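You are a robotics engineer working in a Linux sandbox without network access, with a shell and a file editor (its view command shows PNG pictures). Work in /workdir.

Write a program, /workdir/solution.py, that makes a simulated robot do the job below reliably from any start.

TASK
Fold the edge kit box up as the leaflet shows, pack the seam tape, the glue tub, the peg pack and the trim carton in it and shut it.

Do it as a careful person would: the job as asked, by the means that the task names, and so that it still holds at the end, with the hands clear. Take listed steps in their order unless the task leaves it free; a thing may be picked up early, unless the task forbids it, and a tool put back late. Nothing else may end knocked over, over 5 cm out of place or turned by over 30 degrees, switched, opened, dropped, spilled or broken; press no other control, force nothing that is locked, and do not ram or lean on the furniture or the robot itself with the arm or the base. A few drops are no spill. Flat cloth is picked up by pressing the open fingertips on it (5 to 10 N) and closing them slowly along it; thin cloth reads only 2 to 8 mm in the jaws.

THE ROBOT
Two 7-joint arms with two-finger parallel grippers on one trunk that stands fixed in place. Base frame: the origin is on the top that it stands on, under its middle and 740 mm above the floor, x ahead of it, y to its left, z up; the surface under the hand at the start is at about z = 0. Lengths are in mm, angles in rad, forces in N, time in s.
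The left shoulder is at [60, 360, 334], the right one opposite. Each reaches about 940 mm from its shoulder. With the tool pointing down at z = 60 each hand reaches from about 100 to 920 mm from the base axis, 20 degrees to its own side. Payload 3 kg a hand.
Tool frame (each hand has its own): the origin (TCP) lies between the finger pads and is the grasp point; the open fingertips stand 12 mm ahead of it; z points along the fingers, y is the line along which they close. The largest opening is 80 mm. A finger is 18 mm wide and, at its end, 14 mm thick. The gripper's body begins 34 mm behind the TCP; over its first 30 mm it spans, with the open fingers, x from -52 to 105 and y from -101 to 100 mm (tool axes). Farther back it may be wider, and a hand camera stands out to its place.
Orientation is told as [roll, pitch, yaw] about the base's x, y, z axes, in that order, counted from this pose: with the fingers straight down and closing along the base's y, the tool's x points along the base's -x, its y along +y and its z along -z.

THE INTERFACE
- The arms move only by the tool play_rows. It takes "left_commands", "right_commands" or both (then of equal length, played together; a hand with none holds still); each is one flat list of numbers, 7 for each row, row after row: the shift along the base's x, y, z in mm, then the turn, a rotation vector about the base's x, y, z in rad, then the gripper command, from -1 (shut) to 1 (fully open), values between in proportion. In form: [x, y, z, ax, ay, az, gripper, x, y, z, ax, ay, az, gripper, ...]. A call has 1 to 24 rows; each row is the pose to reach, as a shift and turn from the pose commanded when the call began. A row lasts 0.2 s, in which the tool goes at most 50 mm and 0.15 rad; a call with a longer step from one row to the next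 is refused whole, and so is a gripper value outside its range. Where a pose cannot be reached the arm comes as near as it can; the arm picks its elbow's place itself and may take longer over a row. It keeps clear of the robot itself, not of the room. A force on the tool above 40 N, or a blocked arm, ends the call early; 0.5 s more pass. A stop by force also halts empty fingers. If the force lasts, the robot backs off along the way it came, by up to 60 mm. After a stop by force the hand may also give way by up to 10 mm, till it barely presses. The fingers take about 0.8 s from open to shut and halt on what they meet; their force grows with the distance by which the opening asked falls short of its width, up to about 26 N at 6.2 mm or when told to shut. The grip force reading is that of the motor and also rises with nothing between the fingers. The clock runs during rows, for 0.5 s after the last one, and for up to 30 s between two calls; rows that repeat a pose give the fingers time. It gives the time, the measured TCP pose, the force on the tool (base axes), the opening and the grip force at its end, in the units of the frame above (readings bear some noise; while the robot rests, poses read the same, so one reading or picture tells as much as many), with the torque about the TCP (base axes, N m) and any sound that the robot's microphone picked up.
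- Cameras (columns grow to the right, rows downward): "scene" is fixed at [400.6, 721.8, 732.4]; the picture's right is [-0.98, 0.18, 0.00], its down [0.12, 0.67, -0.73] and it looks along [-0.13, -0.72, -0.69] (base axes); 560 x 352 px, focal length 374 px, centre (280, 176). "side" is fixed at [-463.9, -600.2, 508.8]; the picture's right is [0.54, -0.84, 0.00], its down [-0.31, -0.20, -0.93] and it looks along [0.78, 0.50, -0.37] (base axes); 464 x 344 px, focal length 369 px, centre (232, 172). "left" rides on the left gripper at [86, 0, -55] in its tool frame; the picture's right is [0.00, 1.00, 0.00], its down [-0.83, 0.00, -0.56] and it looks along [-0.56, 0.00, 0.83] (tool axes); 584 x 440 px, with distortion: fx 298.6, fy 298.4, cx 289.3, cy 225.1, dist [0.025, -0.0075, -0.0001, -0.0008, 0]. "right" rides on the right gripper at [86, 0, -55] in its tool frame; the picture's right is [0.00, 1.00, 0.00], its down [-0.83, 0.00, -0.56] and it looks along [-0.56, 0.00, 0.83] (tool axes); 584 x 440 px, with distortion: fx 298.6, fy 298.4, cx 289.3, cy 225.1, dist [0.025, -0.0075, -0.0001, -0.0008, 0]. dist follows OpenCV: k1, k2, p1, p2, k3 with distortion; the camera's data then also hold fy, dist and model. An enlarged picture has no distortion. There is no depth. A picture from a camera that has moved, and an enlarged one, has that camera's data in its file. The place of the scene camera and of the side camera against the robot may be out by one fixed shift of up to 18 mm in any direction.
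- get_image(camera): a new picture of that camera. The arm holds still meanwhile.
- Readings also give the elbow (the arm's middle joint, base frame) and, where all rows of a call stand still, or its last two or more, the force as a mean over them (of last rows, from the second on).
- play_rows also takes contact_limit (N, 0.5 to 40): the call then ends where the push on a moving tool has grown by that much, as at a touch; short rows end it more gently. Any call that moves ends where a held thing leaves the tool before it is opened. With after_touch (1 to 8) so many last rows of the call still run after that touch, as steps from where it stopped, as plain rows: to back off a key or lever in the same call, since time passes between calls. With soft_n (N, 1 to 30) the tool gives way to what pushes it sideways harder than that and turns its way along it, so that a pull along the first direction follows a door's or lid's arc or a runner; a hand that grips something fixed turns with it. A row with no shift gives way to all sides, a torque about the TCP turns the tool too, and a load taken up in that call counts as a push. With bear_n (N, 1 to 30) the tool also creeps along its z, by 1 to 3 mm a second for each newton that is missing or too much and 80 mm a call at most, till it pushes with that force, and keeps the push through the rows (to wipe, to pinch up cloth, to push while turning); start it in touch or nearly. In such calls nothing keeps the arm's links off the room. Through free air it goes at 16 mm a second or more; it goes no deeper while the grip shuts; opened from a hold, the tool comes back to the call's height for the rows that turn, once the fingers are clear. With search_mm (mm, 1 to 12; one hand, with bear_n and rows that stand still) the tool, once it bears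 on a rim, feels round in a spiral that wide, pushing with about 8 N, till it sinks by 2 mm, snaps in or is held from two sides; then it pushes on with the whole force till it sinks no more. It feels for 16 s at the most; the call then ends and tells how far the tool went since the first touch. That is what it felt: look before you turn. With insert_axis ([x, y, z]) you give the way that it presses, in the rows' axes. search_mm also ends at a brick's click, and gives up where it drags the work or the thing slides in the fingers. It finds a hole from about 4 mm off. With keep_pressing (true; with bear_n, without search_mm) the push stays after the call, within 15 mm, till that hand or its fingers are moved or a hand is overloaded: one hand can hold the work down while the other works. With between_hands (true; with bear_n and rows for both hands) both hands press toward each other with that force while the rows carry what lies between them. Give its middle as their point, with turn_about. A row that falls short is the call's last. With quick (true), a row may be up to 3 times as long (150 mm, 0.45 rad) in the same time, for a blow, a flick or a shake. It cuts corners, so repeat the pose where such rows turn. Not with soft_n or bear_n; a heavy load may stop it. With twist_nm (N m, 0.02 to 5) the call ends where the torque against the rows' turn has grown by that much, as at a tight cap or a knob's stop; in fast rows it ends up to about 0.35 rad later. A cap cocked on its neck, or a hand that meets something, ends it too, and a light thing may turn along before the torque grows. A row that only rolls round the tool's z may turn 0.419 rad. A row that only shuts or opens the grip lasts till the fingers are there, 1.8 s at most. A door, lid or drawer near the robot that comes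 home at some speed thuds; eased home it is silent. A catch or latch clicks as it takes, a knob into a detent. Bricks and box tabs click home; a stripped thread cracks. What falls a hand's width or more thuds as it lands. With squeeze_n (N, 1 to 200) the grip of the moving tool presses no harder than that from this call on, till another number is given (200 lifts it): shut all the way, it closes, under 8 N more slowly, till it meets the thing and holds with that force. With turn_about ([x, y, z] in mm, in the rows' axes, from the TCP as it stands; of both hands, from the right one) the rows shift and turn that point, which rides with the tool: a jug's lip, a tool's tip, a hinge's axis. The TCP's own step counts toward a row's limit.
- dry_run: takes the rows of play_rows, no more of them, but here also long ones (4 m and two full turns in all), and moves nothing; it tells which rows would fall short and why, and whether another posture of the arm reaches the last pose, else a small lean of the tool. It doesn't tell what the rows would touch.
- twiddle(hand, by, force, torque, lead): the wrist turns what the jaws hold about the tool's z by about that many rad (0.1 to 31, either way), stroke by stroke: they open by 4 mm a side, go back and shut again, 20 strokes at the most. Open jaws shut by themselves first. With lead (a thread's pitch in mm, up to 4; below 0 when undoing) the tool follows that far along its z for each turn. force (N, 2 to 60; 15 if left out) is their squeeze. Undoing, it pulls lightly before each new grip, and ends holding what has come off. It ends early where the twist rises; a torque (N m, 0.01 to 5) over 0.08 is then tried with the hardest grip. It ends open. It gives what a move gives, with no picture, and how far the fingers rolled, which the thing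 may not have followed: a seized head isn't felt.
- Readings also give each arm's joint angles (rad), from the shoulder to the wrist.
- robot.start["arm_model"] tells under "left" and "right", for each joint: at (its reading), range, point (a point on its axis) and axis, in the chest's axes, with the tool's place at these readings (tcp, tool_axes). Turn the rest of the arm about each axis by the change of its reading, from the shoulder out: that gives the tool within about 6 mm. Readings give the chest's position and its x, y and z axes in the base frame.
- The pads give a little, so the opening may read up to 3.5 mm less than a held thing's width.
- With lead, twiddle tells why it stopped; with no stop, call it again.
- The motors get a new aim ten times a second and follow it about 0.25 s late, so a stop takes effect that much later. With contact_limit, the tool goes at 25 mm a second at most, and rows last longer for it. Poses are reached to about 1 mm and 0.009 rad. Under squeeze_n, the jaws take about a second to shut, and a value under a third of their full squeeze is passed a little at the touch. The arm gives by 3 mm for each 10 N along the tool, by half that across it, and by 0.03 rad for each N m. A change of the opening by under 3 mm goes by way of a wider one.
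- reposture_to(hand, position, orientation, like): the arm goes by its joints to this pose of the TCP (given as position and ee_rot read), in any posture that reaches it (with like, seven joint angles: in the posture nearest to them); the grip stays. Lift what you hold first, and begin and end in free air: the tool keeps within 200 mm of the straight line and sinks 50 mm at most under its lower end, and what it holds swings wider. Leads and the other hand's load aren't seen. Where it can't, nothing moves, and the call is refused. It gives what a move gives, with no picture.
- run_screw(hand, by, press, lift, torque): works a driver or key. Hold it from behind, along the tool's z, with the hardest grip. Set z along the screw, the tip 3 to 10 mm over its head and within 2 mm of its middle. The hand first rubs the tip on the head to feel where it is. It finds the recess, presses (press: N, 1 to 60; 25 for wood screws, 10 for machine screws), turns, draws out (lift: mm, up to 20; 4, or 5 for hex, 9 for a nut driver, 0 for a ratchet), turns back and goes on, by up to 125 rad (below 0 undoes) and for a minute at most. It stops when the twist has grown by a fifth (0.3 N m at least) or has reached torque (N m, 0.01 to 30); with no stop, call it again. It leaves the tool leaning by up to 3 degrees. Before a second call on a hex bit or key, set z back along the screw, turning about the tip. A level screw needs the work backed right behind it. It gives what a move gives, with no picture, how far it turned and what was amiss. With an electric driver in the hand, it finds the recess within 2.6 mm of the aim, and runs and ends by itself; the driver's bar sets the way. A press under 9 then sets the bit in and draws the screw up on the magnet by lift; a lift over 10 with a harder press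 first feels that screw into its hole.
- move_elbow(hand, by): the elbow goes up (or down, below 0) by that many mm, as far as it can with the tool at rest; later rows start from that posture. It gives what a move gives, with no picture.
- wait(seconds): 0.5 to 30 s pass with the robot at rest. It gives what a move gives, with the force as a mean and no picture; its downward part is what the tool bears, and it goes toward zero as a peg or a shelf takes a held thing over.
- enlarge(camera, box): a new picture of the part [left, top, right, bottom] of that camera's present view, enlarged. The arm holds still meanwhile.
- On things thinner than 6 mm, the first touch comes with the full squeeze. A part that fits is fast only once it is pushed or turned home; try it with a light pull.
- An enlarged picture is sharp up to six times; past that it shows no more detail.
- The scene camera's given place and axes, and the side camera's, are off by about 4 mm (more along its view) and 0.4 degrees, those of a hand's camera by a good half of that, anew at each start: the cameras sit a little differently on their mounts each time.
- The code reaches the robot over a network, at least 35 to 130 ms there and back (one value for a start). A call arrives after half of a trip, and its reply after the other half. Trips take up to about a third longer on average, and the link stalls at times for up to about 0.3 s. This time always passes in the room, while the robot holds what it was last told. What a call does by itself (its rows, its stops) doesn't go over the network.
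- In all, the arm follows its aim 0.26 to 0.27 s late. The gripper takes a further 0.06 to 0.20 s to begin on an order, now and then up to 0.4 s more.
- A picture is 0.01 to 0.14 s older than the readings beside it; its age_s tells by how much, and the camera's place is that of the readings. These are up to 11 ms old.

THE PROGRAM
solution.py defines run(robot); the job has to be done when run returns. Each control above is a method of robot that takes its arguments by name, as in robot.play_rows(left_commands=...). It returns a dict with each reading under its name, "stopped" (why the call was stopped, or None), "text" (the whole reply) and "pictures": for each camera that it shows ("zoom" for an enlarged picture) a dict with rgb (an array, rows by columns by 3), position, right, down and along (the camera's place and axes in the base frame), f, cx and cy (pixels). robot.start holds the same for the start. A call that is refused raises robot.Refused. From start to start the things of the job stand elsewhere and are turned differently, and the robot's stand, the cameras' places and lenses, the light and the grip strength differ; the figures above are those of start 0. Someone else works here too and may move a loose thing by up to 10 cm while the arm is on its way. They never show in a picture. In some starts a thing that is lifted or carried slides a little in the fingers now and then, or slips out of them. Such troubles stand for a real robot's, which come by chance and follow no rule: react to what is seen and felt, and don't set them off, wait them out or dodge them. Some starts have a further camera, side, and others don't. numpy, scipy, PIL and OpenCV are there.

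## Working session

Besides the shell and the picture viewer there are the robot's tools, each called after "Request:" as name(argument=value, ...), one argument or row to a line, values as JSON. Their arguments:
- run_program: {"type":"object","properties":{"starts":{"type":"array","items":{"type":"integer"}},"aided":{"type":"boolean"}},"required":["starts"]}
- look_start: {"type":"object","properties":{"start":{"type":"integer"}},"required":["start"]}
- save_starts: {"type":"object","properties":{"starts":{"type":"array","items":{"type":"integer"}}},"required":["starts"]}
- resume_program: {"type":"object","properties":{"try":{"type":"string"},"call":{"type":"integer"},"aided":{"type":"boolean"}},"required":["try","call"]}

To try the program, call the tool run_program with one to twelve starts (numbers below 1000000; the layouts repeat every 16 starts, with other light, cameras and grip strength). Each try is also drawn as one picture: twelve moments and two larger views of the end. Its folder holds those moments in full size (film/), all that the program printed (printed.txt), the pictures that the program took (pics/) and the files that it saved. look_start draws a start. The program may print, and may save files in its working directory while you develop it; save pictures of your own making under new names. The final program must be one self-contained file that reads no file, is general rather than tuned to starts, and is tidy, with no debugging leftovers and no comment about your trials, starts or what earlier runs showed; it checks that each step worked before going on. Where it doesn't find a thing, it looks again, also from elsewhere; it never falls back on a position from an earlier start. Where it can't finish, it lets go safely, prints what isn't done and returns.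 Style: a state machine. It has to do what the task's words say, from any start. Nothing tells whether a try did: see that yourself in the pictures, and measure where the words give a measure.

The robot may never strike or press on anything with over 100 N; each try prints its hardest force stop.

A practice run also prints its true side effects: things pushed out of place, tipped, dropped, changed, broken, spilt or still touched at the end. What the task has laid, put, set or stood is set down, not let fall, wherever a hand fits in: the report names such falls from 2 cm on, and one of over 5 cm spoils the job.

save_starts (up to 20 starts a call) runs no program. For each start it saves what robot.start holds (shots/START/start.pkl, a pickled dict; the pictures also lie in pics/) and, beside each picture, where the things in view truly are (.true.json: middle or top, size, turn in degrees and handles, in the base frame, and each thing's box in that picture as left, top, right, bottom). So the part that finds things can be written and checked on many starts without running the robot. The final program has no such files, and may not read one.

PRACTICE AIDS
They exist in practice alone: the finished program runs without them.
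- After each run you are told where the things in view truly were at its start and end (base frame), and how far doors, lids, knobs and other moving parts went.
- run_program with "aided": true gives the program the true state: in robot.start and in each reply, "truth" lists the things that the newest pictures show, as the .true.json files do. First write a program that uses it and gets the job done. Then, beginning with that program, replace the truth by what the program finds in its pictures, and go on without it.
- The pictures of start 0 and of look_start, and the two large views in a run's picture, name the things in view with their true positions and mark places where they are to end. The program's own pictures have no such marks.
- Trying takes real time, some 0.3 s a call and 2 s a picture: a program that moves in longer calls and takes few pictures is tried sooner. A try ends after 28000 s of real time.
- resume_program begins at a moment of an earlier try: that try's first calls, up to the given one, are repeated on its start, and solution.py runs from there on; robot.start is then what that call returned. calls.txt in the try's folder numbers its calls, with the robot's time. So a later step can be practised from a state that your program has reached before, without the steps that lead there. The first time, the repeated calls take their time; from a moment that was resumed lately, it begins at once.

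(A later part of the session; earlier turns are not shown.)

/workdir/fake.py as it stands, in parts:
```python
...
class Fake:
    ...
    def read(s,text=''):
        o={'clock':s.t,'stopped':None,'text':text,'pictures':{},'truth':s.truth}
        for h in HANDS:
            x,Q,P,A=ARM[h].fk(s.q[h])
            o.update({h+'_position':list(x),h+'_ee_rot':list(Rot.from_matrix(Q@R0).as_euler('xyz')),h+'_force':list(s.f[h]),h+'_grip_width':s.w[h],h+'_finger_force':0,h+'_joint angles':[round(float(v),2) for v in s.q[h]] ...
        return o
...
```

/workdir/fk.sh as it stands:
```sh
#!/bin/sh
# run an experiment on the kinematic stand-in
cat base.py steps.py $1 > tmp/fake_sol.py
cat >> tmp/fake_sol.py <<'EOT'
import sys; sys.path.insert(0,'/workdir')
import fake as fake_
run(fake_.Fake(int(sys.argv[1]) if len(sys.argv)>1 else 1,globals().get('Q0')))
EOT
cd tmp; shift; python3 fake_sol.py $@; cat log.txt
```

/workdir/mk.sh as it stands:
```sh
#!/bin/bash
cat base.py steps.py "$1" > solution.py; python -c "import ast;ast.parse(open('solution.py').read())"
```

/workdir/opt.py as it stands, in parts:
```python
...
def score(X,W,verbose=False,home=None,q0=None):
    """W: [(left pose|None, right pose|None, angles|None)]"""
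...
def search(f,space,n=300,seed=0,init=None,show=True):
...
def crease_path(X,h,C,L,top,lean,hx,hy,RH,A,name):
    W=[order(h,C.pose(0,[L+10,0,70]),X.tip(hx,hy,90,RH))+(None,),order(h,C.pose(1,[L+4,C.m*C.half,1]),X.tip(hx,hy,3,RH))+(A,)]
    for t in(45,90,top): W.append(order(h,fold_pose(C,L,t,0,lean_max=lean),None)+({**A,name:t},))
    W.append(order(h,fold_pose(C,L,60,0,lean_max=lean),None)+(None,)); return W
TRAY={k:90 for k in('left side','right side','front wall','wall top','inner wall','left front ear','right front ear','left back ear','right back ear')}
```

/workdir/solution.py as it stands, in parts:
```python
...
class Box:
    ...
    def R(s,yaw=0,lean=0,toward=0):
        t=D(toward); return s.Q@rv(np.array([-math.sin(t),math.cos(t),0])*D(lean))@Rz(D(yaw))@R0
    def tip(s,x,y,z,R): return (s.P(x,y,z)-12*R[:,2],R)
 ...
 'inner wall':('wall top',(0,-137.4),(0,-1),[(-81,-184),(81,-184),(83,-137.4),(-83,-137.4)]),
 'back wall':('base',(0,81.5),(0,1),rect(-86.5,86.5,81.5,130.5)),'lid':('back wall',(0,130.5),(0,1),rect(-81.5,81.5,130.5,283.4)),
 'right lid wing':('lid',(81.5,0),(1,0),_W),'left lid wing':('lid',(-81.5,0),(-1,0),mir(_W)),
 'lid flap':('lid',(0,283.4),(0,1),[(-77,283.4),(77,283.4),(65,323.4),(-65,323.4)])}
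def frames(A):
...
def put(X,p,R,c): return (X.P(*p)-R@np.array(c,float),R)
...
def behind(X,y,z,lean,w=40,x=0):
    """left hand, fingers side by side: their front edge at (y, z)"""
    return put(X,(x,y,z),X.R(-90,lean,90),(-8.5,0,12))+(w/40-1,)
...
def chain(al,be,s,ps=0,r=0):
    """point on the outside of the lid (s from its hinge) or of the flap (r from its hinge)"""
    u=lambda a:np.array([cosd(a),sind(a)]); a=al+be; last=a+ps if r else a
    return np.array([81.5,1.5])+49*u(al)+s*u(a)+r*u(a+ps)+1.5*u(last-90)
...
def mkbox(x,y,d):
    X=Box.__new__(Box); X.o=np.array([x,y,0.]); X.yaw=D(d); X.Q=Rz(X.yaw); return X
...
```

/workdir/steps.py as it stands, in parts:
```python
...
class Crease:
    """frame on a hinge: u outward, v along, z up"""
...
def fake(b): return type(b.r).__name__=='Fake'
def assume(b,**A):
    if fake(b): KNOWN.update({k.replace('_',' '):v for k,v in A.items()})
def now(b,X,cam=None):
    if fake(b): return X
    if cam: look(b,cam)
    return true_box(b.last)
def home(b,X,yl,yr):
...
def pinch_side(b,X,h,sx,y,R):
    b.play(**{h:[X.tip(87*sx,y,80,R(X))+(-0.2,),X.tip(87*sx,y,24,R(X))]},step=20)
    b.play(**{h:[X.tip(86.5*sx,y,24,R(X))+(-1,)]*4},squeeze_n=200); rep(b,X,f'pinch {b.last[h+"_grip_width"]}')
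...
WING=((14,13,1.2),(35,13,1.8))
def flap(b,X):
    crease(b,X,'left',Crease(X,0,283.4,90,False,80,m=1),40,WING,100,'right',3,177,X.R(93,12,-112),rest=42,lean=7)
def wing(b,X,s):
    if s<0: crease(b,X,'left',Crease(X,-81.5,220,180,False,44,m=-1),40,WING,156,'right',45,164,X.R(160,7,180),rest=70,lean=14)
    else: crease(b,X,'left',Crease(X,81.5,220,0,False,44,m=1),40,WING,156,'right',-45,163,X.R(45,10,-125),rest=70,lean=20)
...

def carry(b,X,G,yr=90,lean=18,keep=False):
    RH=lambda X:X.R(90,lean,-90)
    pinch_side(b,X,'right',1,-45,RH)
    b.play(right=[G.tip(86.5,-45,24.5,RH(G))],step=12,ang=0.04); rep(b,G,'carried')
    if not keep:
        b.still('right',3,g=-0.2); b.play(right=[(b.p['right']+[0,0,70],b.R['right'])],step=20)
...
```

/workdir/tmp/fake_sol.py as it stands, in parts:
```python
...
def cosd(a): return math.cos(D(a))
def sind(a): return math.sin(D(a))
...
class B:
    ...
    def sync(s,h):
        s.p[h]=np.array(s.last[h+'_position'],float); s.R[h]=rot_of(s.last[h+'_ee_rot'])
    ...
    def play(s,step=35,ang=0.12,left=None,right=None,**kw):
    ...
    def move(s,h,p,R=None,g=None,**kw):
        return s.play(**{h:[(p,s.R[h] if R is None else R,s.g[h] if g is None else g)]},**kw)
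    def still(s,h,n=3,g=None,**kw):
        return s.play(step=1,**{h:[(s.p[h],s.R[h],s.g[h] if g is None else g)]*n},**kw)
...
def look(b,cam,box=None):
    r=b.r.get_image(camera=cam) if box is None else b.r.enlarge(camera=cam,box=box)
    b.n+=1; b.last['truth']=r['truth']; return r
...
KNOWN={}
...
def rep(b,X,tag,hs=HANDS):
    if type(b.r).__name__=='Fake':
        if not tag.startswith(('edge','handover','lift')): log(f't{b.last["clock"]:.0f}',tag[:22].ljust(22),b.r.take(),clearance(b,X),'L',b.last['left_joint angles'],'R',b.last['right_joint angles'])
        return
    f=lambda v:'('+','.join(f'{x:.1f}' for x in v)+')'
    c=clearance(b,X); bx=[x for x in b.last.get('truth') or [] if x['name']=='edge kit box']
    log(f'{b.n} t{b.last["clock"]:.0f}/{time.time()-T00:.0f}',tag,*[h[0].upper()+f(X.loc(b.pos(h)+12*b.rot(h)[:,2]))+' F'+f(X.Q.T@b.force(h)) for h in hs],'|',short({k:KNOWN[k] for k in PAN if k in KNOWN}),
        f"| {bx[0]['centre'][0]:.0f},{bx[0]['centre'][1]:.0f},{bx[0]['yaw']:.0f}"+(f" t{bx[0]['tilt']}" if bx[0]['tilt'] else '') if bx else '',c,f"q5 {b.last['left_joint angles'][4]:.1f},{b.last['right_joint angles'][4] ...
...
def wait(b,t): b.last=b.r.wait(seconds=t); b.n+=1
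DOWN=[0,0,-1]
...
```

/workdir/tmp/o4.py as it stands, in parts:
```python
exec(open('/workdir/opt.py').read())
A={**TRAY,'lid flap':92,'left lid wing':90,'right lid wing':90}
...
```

```bash
cd /workdir && tail -14 runs/049_start1/solution.py; cut -c1-100 runs/049_start1/log.txt; cat > tmp/o6.py <<'E'
exec(open('/workdir/opt.py').read())
A={**TRAY,'lid flap':92,'left lid wing':90,'right lid wing':90}
def f(cx,cy,cd,sx,lean,s,l1,l2,lr,xl,xr):
    X=mkbox(cx,cy,cd); RH=X.R(90,lean,-90)
    y,z=chain(20,5,153); Rp=lambda y,z:put(X,(xr,y,z),X.R(90,lr,-90),(8.5,0,12))
    W=[(behind(X,y+30,z+70,10,x=xl),X.tip(86.5*sx,-48,80,RH),None),(behind(X,y+25,z-25,l1,x=xl),X.tip(86.5*sx,-48,27,RH),{**A,'back wall':20,'lid':5})]
    W.append((behind(X,*chain(60,20,138),l1,x=xl),None,{**A,'back wall':60,'lid':20}))
    W.append((behind(X,*chain(90,38,s),l2,x=xl),None,{**A,'back wall':90,'lid':38}))
    W.append((None,X.tip(86.5*sx,-75,75,RH),None)); W.append((None,Rp(-80,75),None)); W.append((None,Rp(-80,52),{**A,'back wall':90,'lid':38}))
    for t in(60,72,83): W.append((behind(X,*chain(90,t,s),l2,x=xl),None,{**A,'back wall':90,'lid':t,'lid flap':97}))
    W.append((None,Rp(-110,75),None))
    W.append((behind(X,*chain(90,90,s),l2,x=xl),None,{**A,'back wall':90,'lid':90}))
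    return score(X,W)
for seed in(1,2):
    search(f,dict(cx=(260,380),cy=(-150,60),cd=(-30,45),sx=[int(sys.argv[1])],lean=(15,30),s=(85,125),l1=(10,25),l2=(10,30),lr=(35,42),xl=(-20,20),xr=(-20,20)),n=350,seed=seed)
E
time (python3 tmp/o6.py 1 > tmp/a.txt & python3 tmp/o6.py -1 > tmp/b.txt; wait); cat tmp/a.txt tmp/b.txt
```

```text
@safe
def run(b):
    X=now(b,mkbox(296,-19,26)); assume(b,left_side=90,right_side=90,front_wall=90,wall_top=90,inner_wall=90,left_front_ear=90,right_front_ear=90)
    RH=lambda X:X.R(90,15,-90)
    b.play(left=[(b.p['left']+[0,0,70],b.R['left']),([300,150,250],Rz(D(-90))@R0,-1)],right=[([380,-170,250],X.R(90),0)],ang=0.14)
    b.posture('left',b.p['left'],b.R['left']); b.posture('right',b.p['right'],b.R['right']); rep(b,X,'home')
    X=now(b,X,'right')
    pinch_side(b,X,'right',1,-45,RH); X=mkbox(285,-195,-6)
    b.play(right=[X.tip(86.5,-45,24.5,RH(X))],step=12,ang=0.04); rep(b,X,'carried')
    b.play(left=[(X.P(-60,170,130),X.R(-90))]); X=now(b,X,'left')
    back_ear(b,X,-1); assume(b,left_back_ear=90); X=now(b,X)
    back_ear(b,X,1); assume(b,right_back_ear=90)
    b.still('right',3,g=0); b.play(right=[(b.p['right']+[0,0,80],b.R['right'])]); home(b,X,-90,90)
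    X=now(b,X,'left'); flap(b,X); assume(b,lid_flap=57); rep(b,X,'end')
   posture left [0.717, -0.623, -0.002, 2.887, 0.003, 0.878, -0.857] 1.3 [-0.2  0.2 -0.2]
   posture right [0.641, -0.426, -0.106, 2.735, -0.061, 0.833, -1.443] 1.3 [-0.4  0.2  0.2]
3 t285/22 home L(78.0,149.7,237.9) F(-0.7,0.1,0.2) R(8.5,-172.7,238.2) F(-0.4,-0.7,0.4) | RS=89 LS=8
6 t292/33 pinch 2.8 L(78.3,149.5,237.9) F(-0.0,0.4,-0.0) R(87.5,-46.1,24.0) F(-0.3,0.1,0.4) | RS=90 
7 t297/46 carried L(-21.3,344.8,237.9) F(-0.2,0.2,0.2) R(86.7,-45.2,23.9) F(-0.3,-0.2,-0.4) | RS=90 
11 t308/74 ear L(-33.5,50.4,27.6) F(1.6,0.1,0.2) R(86.0,-44.9,23.8) F(-1.5,0.2,0.7) | RS=90 LS=89 LB
13 t315/88 back L(-21.0,103.0,28.5) F(-0.9,0.6,0.7) R(86.2,-45.0,23.8) F(-0.4,-0.1,0.7) | RS=90 LS=8
16 t324/113 ear L(34.7,50.6,27.1) F(-0.6,0.4,-0.7) R(86.6,-44.8,23.8) F(-0.3,-0.0,0.7) | RS=90 LS=89
18 t332/127 back L(22.1,104.1,27.7) F(0.4,-0.2,-0.6) R(86.3,-45.0,23.8) F(-0.7,0.2,0.6) | RS=90 LS=8
   posture right [0.646, -0.665, 0.003, 2.887, 0.0, 0.918, -0.822] 1.5 [ 0.  -0.2 -0.2]
23 t342/142 home L(-12.0,365.3,247.3) F(-0.0,0.1,0.0) R(22.4,27.8,247.8) F(0.9,-0.5,0.5) | RS=90 LS=
28 t351/152 hold R(2.8,176.8,4.5) F(-3.1,-4.2,20.4) | RS=90 LS=89 RBE=92 LBE=91 RFE=90 LFE=90 FW=89 
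34 t359/167 edge [41.3 53.2  1.1] L(-1.3,335.5,1.3) F(1.2,7.0,1.1) | RS=90 LS=89 RBE=92 LBE=91 RFE=9
36 t362/174 handover [ 40.7 -51.5   2.1] L(-0.5,334.2,3.9) F(1.4,7.1,-0.4) | RS=90 LS=89 RBE=92 LBE=
37 t364/176 lift 14 [ 39.9 -51.7   6.5] L(-0.3,332.9,8.5) F(-0.1,10.8,-0.7) | RS=90 LS=89 RBE=92 LBE
38 t367/181 lift 35 [ 34.2 -51.7  21.8] L(-0.4,327.4,23.4) F(1.6,9.8,2.2) | RS=90 LS=89 RBE=92 LBE=9
40 t374/193 over L(0.5,285.9,30.6) F(1.5,2.8,1.3) R(3.0,176.5,4.5) F(-2.7,-6.0,24.7) | RS=90 LS=89 R
   resync left [ 0.9 -2.8 -1.1]
41 t377/198 let go L(1.1,320.7,16.1) F(-0.2,-0.4,0.1) | RS=90 LS=89 RBE=92 LBE=91 RFE=90 LFE=90 FW=8
   resync right [-0.5 -0.1 -9.7]
42 t379/200 end L(-0.2,320.3,108.0) F(-0.4,-0.1,-0.7) R(2.6,176.4,98.6) F(-0.1,-0.6,0.1) | RS=90 LS=
45 {'cx': 324, 'cy': -66, 'cd': -12, 'sx': 1, 'lean': 30, 's': 94, 'l1': 22, 'l2': 30, 'lr': 42, 'xl': -20, 'xr': 2} 
     gap=49 lim=0.08 err=1 hh=65 pan=7(1, 'right', 'body') room=8(1, 'left') mast=81 table=23
38 {'cx': 295, 'cy': -31, 'cd': -17, 'sx': 1, 'lean': 25, 's': 94, 'l1': 16, 'l2': 25, 'lr': 41, 'xl': -16, 'xr': 11} 
     gap=45 lim=0.07 err=1 hh=56 pan=5(3, 'right', 'small') room=9(1, 'left') mast=72 table=30
4 {'cx': 339, 'cy': -31, 'cd': -8, 'sx': -1, 'lean': 30, 's': 97, 'l1': 10, 'l2': 29, 'lr': 40, 'xl': -16, 'xr': -20} 
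     gap=46 lim=0.01 err=1 hh=59 pan=7(1, 'right', 'body') room=13(1, 'left') mast=96 table=23
4 {'cx': 335, 'cy': 60, 'cd': 0, 'sx': -1, 'lean': 28, 's': 85, 'l1': 23, 'l2': 26, 'lr': 37, 'xl': -8, 'xr': -15} 
     gap=74 lim=0.01 err=1 hh=61 pan=8(1, 'right', 'body') room=15(1, 'box') mast=63 table=26<string>:20: RuntimeWarning: divide by zero encountered in scalar divide

real	0m30.395s
user	0m59.867s
sys	0m0.044s
```

```bash
cd /workdir && cat > tmp/o7.py <<'E'
exec(open('/workdir/opt.py').read())
A={**TRAY}
def f(cam,m,hx,hy,yaw,lean,to,ln,x,cx,cy,cd):
    X=mkbox(cx,cy,cd)
    C=Crease(X,x,283.4,90,cam,80,m=m); return score(X,crease_path(X,'left',C,40,160,ln,hx,hy,X.R(yaw,lean,to),A,'lid flap'))
for seed in(1,2):
    search(f,dict(cam=[False],m=[1,-1],hx=(-40,40),hy=(160,215),yaw=(60,120),lean=(0,30),to=(-180,0),ln=(5,22),x=(-5,5),cx=(285,285.1) if sys.argv[1]=='a' else (250,330),cy=(-195,-194.9) if sys.argv[1]=='a' else(-215,-100),cd=(-6,-5.9) if sys.argv[1]=='a' else(-20,30)),n=400,seed=seed)
E
time (python3 tmp/o7.py a > tmp/a.txt & python3 tmp/o7.py b > tmp/b.txt; wait); cat tmp/a.txt tmp/b.txt; grep -n "" runs/049_start1/calls.txt | sed -n '150,158p'
```

```text
47 {'cam': False, 'm': -1, 'hx': 22, 'hy': 160, 'yaw': 81, 'lean': 20, 'to': -123, 'ln': 22, 'x': -1, 'cx': 285, 'cy': -195, 'cd': -6} 
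     gap=104 lim=0.09 err=1 hh=48 pan=13(1, 'right', 'cam') room=17(1, 'box') mast=99 table=20
47 {'cam': False, 'm': -1, 'hx': -4, 'hy': 160, 'yaw': 103, 'lean': 17, 'to': -118, 'ln': 22, 'x': -1, 'cx': 285, 'cy': -195, 'cd': -6} 
     gap=99 lim=0.08 err=1 hh=44 pan=7(1, 'right', 'cam') room=17(1, 'box') mast=87 table=23
46 {'cam': False, 'm': -1, 'hx': -14, 'hy': 160, 'yaw': 108, 'lean': 4, 'to': -74, 'ln': 21, 'x': 5, 'cx': 318, 'cy': -211, 'cd': 3} 
     gap=72 lim=0.08 err=1 hh=26 pan=11(1, 'right', 'cam') room=18(1, 'box') mast=99 table=26
47 {'cam': False, 'm': 1, 'hx': -7, 'hy': 160, 'yaw': 103, 'lean': 13, 'to': -119, 'ln': 21, 'x': 4, 'cx': 289, 'cy': -211, 'cd': -4} 
     gap=91 lim=0.09 err=1 hh=38 pan=10(1, 'right', 'cam') room=17(1, 'box') mast=90 table=25
150:150 333.6 s play_rows
151:151 335.4 s play_rows
152:152 337.5 s play_rows
153:153 340.9 s play_rows
154:154 342.4 s reposture_to
155:155 342.6 s get_image
156:156 345.4 s play_rows
157:157 347.5 s play_rows
158:158 349.2 s play_rows
real	0m18.710s
user	0m35.734s
sys	0m0.059s
```

```bash
cd /workdir && python3 - <<'E'
s=open('steps.py').read()
s=s.replace("40,WING,100,'right',3,177,X.R(93,12,-112),rest=42,lean=7)","40,WING,160,'right',3,165,X.R(93,14,-118),rest=75,lean=21)")
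s=s.replace("def carry(b,X,G,yr=90,lean=18,keep=False):\n    RH=lambda X:X.R(90,lean,-90)\n    pinch_side(b,X,'right',1,-45,RH)\n    b.play(right=[G.tip(86.5,-45,24.5,RH(G))]","def carry(b,X,G,sx=1,lean=18,keep=False):\n    RH=lambda X:X.R(90,lean,-90)\n    pinch_side(b,X,'right',sx,-45,RH)\n    b.play(right=[G.tip(86.5*sx,-45,24.5,RH(G))]")
s+='''
def wing_lift(b,X):
    def P(al,be,tilt,g=-1,off=0):
        y,z=chain(al,be,120)+(33.5+off)*np.array([-sind(al+be),cosd(al+be)])
        return (X.P(81.5,y,z),X.R(-90,tilt,-90),g)
    b.play(left=[P(0,0,0,-0.2,55),P(0,0,0,-0.2)],step=25)
    b.play(left=[P(0,0,0)]*5,squeeze_n=14); rep(b,X,f'wing pinch {b.last["left_grip_width"]}')
    b.play(left=[P(1,6,4),P(4,14,9),P(14,20,16)],step=6); rep(b,X,'lifted')
    b.play(left=[P(28,20,22),P(42,20,28),P(56,20,35)],step=8); rep(b,X,'lifted'); wait(b,3)
    b.play(left=[P(44,16,27),P(32,12,18),P(24,8,12)],step=8); rep(b,X,'eased')
    b.play(left=[P(24,8,12,-0.2)]*3); b.play(left=[P(24,8,12,-0.2,60)],step=20); rep(b,X,'free')
def close(b,X,a0,b0,s=94):
    y,z=chain(a0,b0,153); xl=-10
    cn=lambda al,be,s,l:behind(X,*chain(al,be,s),l,w=60,x=xl)
    b.play(left=[behind(X,y+35,z+70,10,60,xl),behind(X,y+25,z-25,20,60,xl)],step=25)
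    low=lambda al,be:behind(X,*(chain(al,be,153)-16*np.array([cosd(70),sind(70)])),20,60,xl)
    b.play(left=[low(a0,b0),low(a0+8,b0+6),low(40,15),low(48,18)],step=10); rep(b,X,'raise 66')
    b.play(left=[cn(60,20,136,22),cn(70,22,128,22),cn(85,22,115,22),cn(90,25,105,24)],step=12); rep(b,X,'raise 115')
    b.play(left=[cn(90,38,s,28)],step=8); rep(b,X,'swing 38')
    Rp=lambda y,z:put(X,(0,y,z),X.R(90,41,-90),(8.5,0,12))+(0.5,)
    b.still('right',3,g=-0.3); b.play(right=[X.tip(86.5,-72,75,X.R(90,28,-90)),Rp(-84,80),Rp(-79,60)],step=20); rep(b,X,'holder off')
    b.move('right',*Rp(-79,46),contact_limit=3,step=2); b.still('right',4,bear_n=12,keep_pressing=True,insert_axis=DOWN); rep(b,X,'standing')
    for t in(50,60,68,72,76,80,83): b.play(left=[cn(90,t,s,28)],step=4); rep(b,X,f'swing {t}')
    b.sync('right'); b.play(right=[(b.p['right']+X.Q@[0,-4,12],b.R['right']),Rp(-125,90)],step=6); look(b,'right'); rep(b,X,'right off')
    b.play(left=[cn(90,87,s,28),cn(90,89.5,s,28)],step=2); rep(b,X,'down')
    b.still('left',8,bear_n=10,insert_axis=DOWN); rep(b,X,'pressed'); wait(b,4)
    b.sync('left')
    for dz in(3,3,4,10): b.play(left=[(b.p['left']+[0,0,dz],b.R['left'])],step=2); wait(b,1); rep(b,X,'easing',['left'])
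    b.play(left=[(b.p['left']+X.Q@[0,40,130],b.R['left'])],step=25); look(b,'left'); rep(b,X,'off')
    for k in range(2): wait(b,20); rep(b,X,'later')
'''
open('steps.py','w').write(s)
E
cat > e.py <<'E'
Q0={'left':[0.65,-0.66,0.0,2.88,0.0,0.92,-1.03],'right':[0.65,-0.66,0.0,2.88,0.0,0.92,-0.82]}
@safe
def run(b):
    X=now(b,mkbox(285,-195,-6),'left'); assume(b,left_side=90,right_side=90,front_wall=90,wall_top=90,inner_wall=90,left_front_ear=90,right_front_ear=90,left_back_ear=90,right_back_ear=90)
    flap(b,X); assume(b,lid_flap=92)
    home(b,X,0,160); X=now(b,X,'left'); wing(b,X,-1); assume(b,left_lid_wing=90)
    home(b,X,-90,90); X=now(b,X,'right'); G=mkbox(330,-100,33); carry(b,X,G); X=G
    home(b,X,-180,45); X=now(b,X,'left'); wing(b,X,1); assume(b,right_lid_wing=90)
    home(b,X,-90,90); look(b,'right'); X=now(b,X,'left')
    RH=lambda X:X.R(90,20,-90)
    pinch_side(b,X,'right',-1,-45,RH); wing_lift(b,X); assume(b,back_wall=20,lid=5)
    G=mkbox(320,-66,-12); b.play(left=[(G.P(0,230,270),G.R(-90))],right=[G.tip(-86.5,-45,24.5,RH(G))],step=12,ang=0.04); X=G
    b.still('right',3,g=-0.2); b.play(right=[(b.p['right']+[0,0,70],b.R['right'])],step=20)
    home(b,X,-90,90); X=now(b,X,'left'); rep(b,X,'carried')
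    a0,b0=KNOWN['back wall'],KNOWN['lid']
    if fake(b): KNOWN.clear()
    pinch_side(b,X,'right',1,-45,lambda X:X.R(90,27,-90))
    close(b,X,a0,b0)
E
./fk.sh e.py | grep -v posture | cut -c1-130; ./mk.sh e.py
```

```text
t8 hold                   gap 117 l7/l7  L [0.66, 0.02, 0.03, 2.91, -0.0, 0.21, -0.98] R [0.83, 0.45, 0.12, 2.75, 0.13, -0.3, -0.7
t30 over                   gap 87 l7/l7  L [-0.03, 0.54, 0.67, 2.81, -0.01, -0.27, -1.13] R [0.83, 0.45, 0.12, 2.75, 0.13, -0.3, -
t32 let go                 gap 87 l7/l7  L [0.54, 0.25, 0.22, 2.83, 0.09, 0.03, -1.01] R [0.83, 0.45, 0.12, 2.75, 0.13, -0.3, -0.7
t47 home                   gap 87 l7/l7  L [0.65, -0.66, 0.0, 2.88, 0.0, 0.92, 0.55] R [0.65, -0.66, 0.0, 2.88, -0.0, 0.92, -2.04]
t55 hold                   gap 41 l67/bulge  L [0.85, 0.03, 0.38, 2.9, -0.05, 0.21, 1.18] R [0.81, 0.42, -0.05, 2.56, -0.72, 0.11,
t77 over                   gap 44 l67/l7  L [1.72, 0.44, -0.71, 2.71, -0.96, -0.1, 1.94] R [0.81, 0.42, -0.05, 2.56, -0.72, 0.11, 
t80 let go                 gap 44 l67/l7  L [1.0, 0.24, 0.05, 2.81, -0.47, 0.08, 1.42] R [0.81, 0.42, -0.05, 2.56, -0.72, 0.11, -1
t94 home                   gap 26 l67/bulge  L [0.65, -0.66, 0.0, 2.88, 0.0, 0.92, -1.03] R [0.65, -0.66, 0.0, 2.88, -0.0, 0.92, -
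t100 pinch 0.0              gap 238 bulge/bulge  L [0.65, -0.66, 0.0, 2.88, 0.0, 0.92, -1.03] R [1.08, 0.28, -0.63, 2.77, 1.67, 0.
t105 carried                gap 137 hand/bulge  L [0.65, -0.66, 0.0, 2.88, 0.0, 0.92, -1.03] R [1.18, 0.47, -0.54, 2.4, 1.14, 0.61
t119 home                   gap 137 hand/bulge  L [0.65, -0.66, -0.0, 2.88, 0.0, 0.92, -1.92] R [0.65, -0.66, 0.0, 2.88, -0.0, 0.9
t127 hold                   gap 79 bulge/l7 mast 15 right.bulge  L [0.65, 0.02, -0.01, 2.92, 0.0, 0.2, -1.93] R [0.94, 0.42, 0.31,
t150 over                   gap 43 bulge/l67 mast 15 right.bulge  L [-0.09, 0.37, 0.8, 2.85, 0.48, 0.15, -2.35] R [0.94, 0.42, 0.3
t152 let go                 gap 46 bulge/l67 mast 15 right.bulge  L [0.54, 0.19, 0.2, 2.91, 0.11, 0.05, -1.94] R [0.94, 0.42, 0.31
t167 home                   gap 56 bulge/l67 mast 15 right.bulge  L [0.65, -0.66, 0.0, 2.88, 0.0, 0.92, -0.34] R [0.65, -0.66, 0.0
t173 pinch 0.0              gap 201 hand/bulge  L [0.65, -0.66, 0.0, 2.88, 0.0, 0.92, -0.34] R [0.73, 0.17, -0.04, 2.87, 1.4, 0.36
t179 wing pinch 0.0         gap 142 bulge/l6  L [-1.68, -0.25, 2.79, 2.88, 1.27, 0.09, -1.15] R [0.73, 0.17, -0.04, 2.87, 1.4, 0.3
t193 eased                  gap -32 bulge/bulge  L [-1.1, 0.23, 1.84, 2.8, -0.44, 0.66, 0.16] R [0.73, 0.17, -0.04, 2.87, 1.4, 0.3
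t198 free                   gap 112 l67/bulge  L [-1.18, 0.35, 1.97, 2.69, -0.47, 0.87, 0.2] R [0.73, 0.17, -0.04, 2.87, 1.4, 0.36
t217 home                   gap 115 l67/bulge  L [0.65, -0.66, 0.0, 2.88, 0.0, 0.92, -1.13] R [0.65, -0.66, 0.0, 2.88, -0.0, 0.92,
t217 carried                gap 999   L [0.65, -0.66, 0.0, 2.88, 0.0, 0.92, -1.13] R [0.65, -0.66, 0.0, 2.88, -0.0, 0.92, -0.71]
t223 pinch 0.0              gap 194 hand/bulge  L [0.65, -0.66, 0.0, 2.88, 0.0, 0.92, -1.13] R [1.3, 0.4, -0.64, 2.59, 1.93, 0.54,
t231 raise 66               gap 168 bulge/fore  L [1.02, -0.25, -0.38, 2.85, 0.57, 0.43, -1.65] R [1.3, 0.4, -0.64, 2.59, 1.93, 0.
t235 raise 115              gap 56 bulge/fore  L [1.24, 0.02, -0.26, 2.63, 1.02, 0.35, -1.74] R [1.3, 0.4, -0.64, 2.59, 1.93, 0.54
t236 swing 38               gap 46 bulge/fore  L [1.24, 0.11, -0.23, 2.57, 1.32, 0.37, -2.0] R [1.3, 0.4, -0.64, 2.59, 1.93, 0.54,
t240 holder off             gap 46 bulge/fore  L [1.24, 0.11, -0.23, 2.57, 1.32, 0.37, -2.0] R [1.34, 0.06, -0.7, 2.9, 2.2, 0.61, 
t243 standing               gap 112 bulge/l6  L [1.24, 0.11, -0.23, 2.57, 1.32, 0.37, -2.0] R [1.34, 0.09, -0.7, 2.89, 2.21, 0.64,
t245 swing 50               gap 93 bulge/l6  L [1.25, 0.18, -0.21, 2.52, 1.39, 0.36, -2.04] R [1.34, 0.09, -0.7, 2.89, 2.21, 0.64,
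t246 swing 60               gap 77 bulge/l6  L [1.25, 0.23, -0.19, 2.48, 1.45, 0.36, -2.09] R [1.34, 0.09, -0.7, 2.89, 2.21, 0.64,
t248 swing 68               gap 66 bulge/l6  L [1.25, 0.28, -0.18, 2.46, 1.5, 0.36, -2.13] R [1.34, 0.09, -0.7, 2.89, 2.21, 0.64, 
t249 swing 72               gap 61 bulge/l6  L [1.25, 0.3, -0.18, 2.44, 1.53, 0.36, -2.15] R [1.34, 0.09, -0.7, 2.89, 2.21, 0.64, 
t250 swing 76               gap 57 bulge/l6  L [1.25, 0.32, -0.17, 2.43, 1.56, 0.36, -2.17] R [1.34, 0.09, -0.7, 2.89, 2.21, 0.64,
t251 swing 80               gap 53 bulge/l6  L [1.24, 0.34, -0.17, 2.42, 1.58, 0.36, -2.2] R [1.34, 0.09, -0.7, 2.89, 2.21, 0.64, 
t252 swing 83               gap 51 bulge/l6  L [1.24, 0.35, -0.17, 2.41, 1.6, 0.36, -2.21] R [1.34, 0.09, -0.7, 2.89, 2.21, 0.64, 
t254 right off              gap 52 bulge/l6  L [1.24, 0.35, -0.17, 2.41, 1.6, 0.36, -2.21] R [1.25, -0.23, -0.77, 3.01, 1.98, 0.42
t256 down                   gap 92 bulge/l6  L [1.24, 0.39, -0.16, 2.39, 1.64, 0.36, -2.25] R [1.25, -0.23, -0.77, 3.01, 1.98, 0.4
t258 pressed                gap 92 bulge/l6  L [1.24, 0.39, -0.16, 2.39, 1.64, 0.36, -2.25] R [1.25, -0.23, -0.77, 3.01, 1.98, 0.4
t264 easing                 gap 92 bulge/l6  L [1.24, 0.38, -0.16, 2.39, 1.63, 0.36, -2.24] R [1.25, -0.23, -0.77, 3.01, 1.98, 0.4
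t266 easing                 gap 92 bulge/l6  L [1.24, 0.37, -0.16, 2.4, 1.62, 0.36, -2.23] R [1.25, -0.23, -0.77, 3.01, 1.98, 0.42
t268 easing                 gap 92 bulge/l6  L [1.24, 0.36, -0.17, 2.4, 1.6, 0.36, -2.21] R [1.25, -0.23, -0.77, 3.01, 1.98, 0.42,
t271 easing                 gap 93 bulge/l6  L [1.25, 0.33, -0.17, 2.42, 1.56, 0.36, -2.17] R [1.25, -0.23, -0.77, 3.01, 1.98, 0.4
t274 off                    gap 107 bulge/l6  L [1.22, -0.13, -0.26, 2.64, 0.88, 0.42, -1.6] R [1.25, -0.23, -0.77, 3.01, 1.98, 0.
t294 later                  gap 999   L [1.22, -0.13, -0.26, 2.64, 0.88, 0.42, -1.6] R [1.25, -0.23, -0.77, 3.01, 1.98, 0.42, -2.8
t314 later                  gap 999   L [1.22, -0.13, -0.26, 2.64, 0.88, 0.42, -1.6] R [1.25, -0.23, -0.77, 3.01, 1.98, 0.42, -2.8
```

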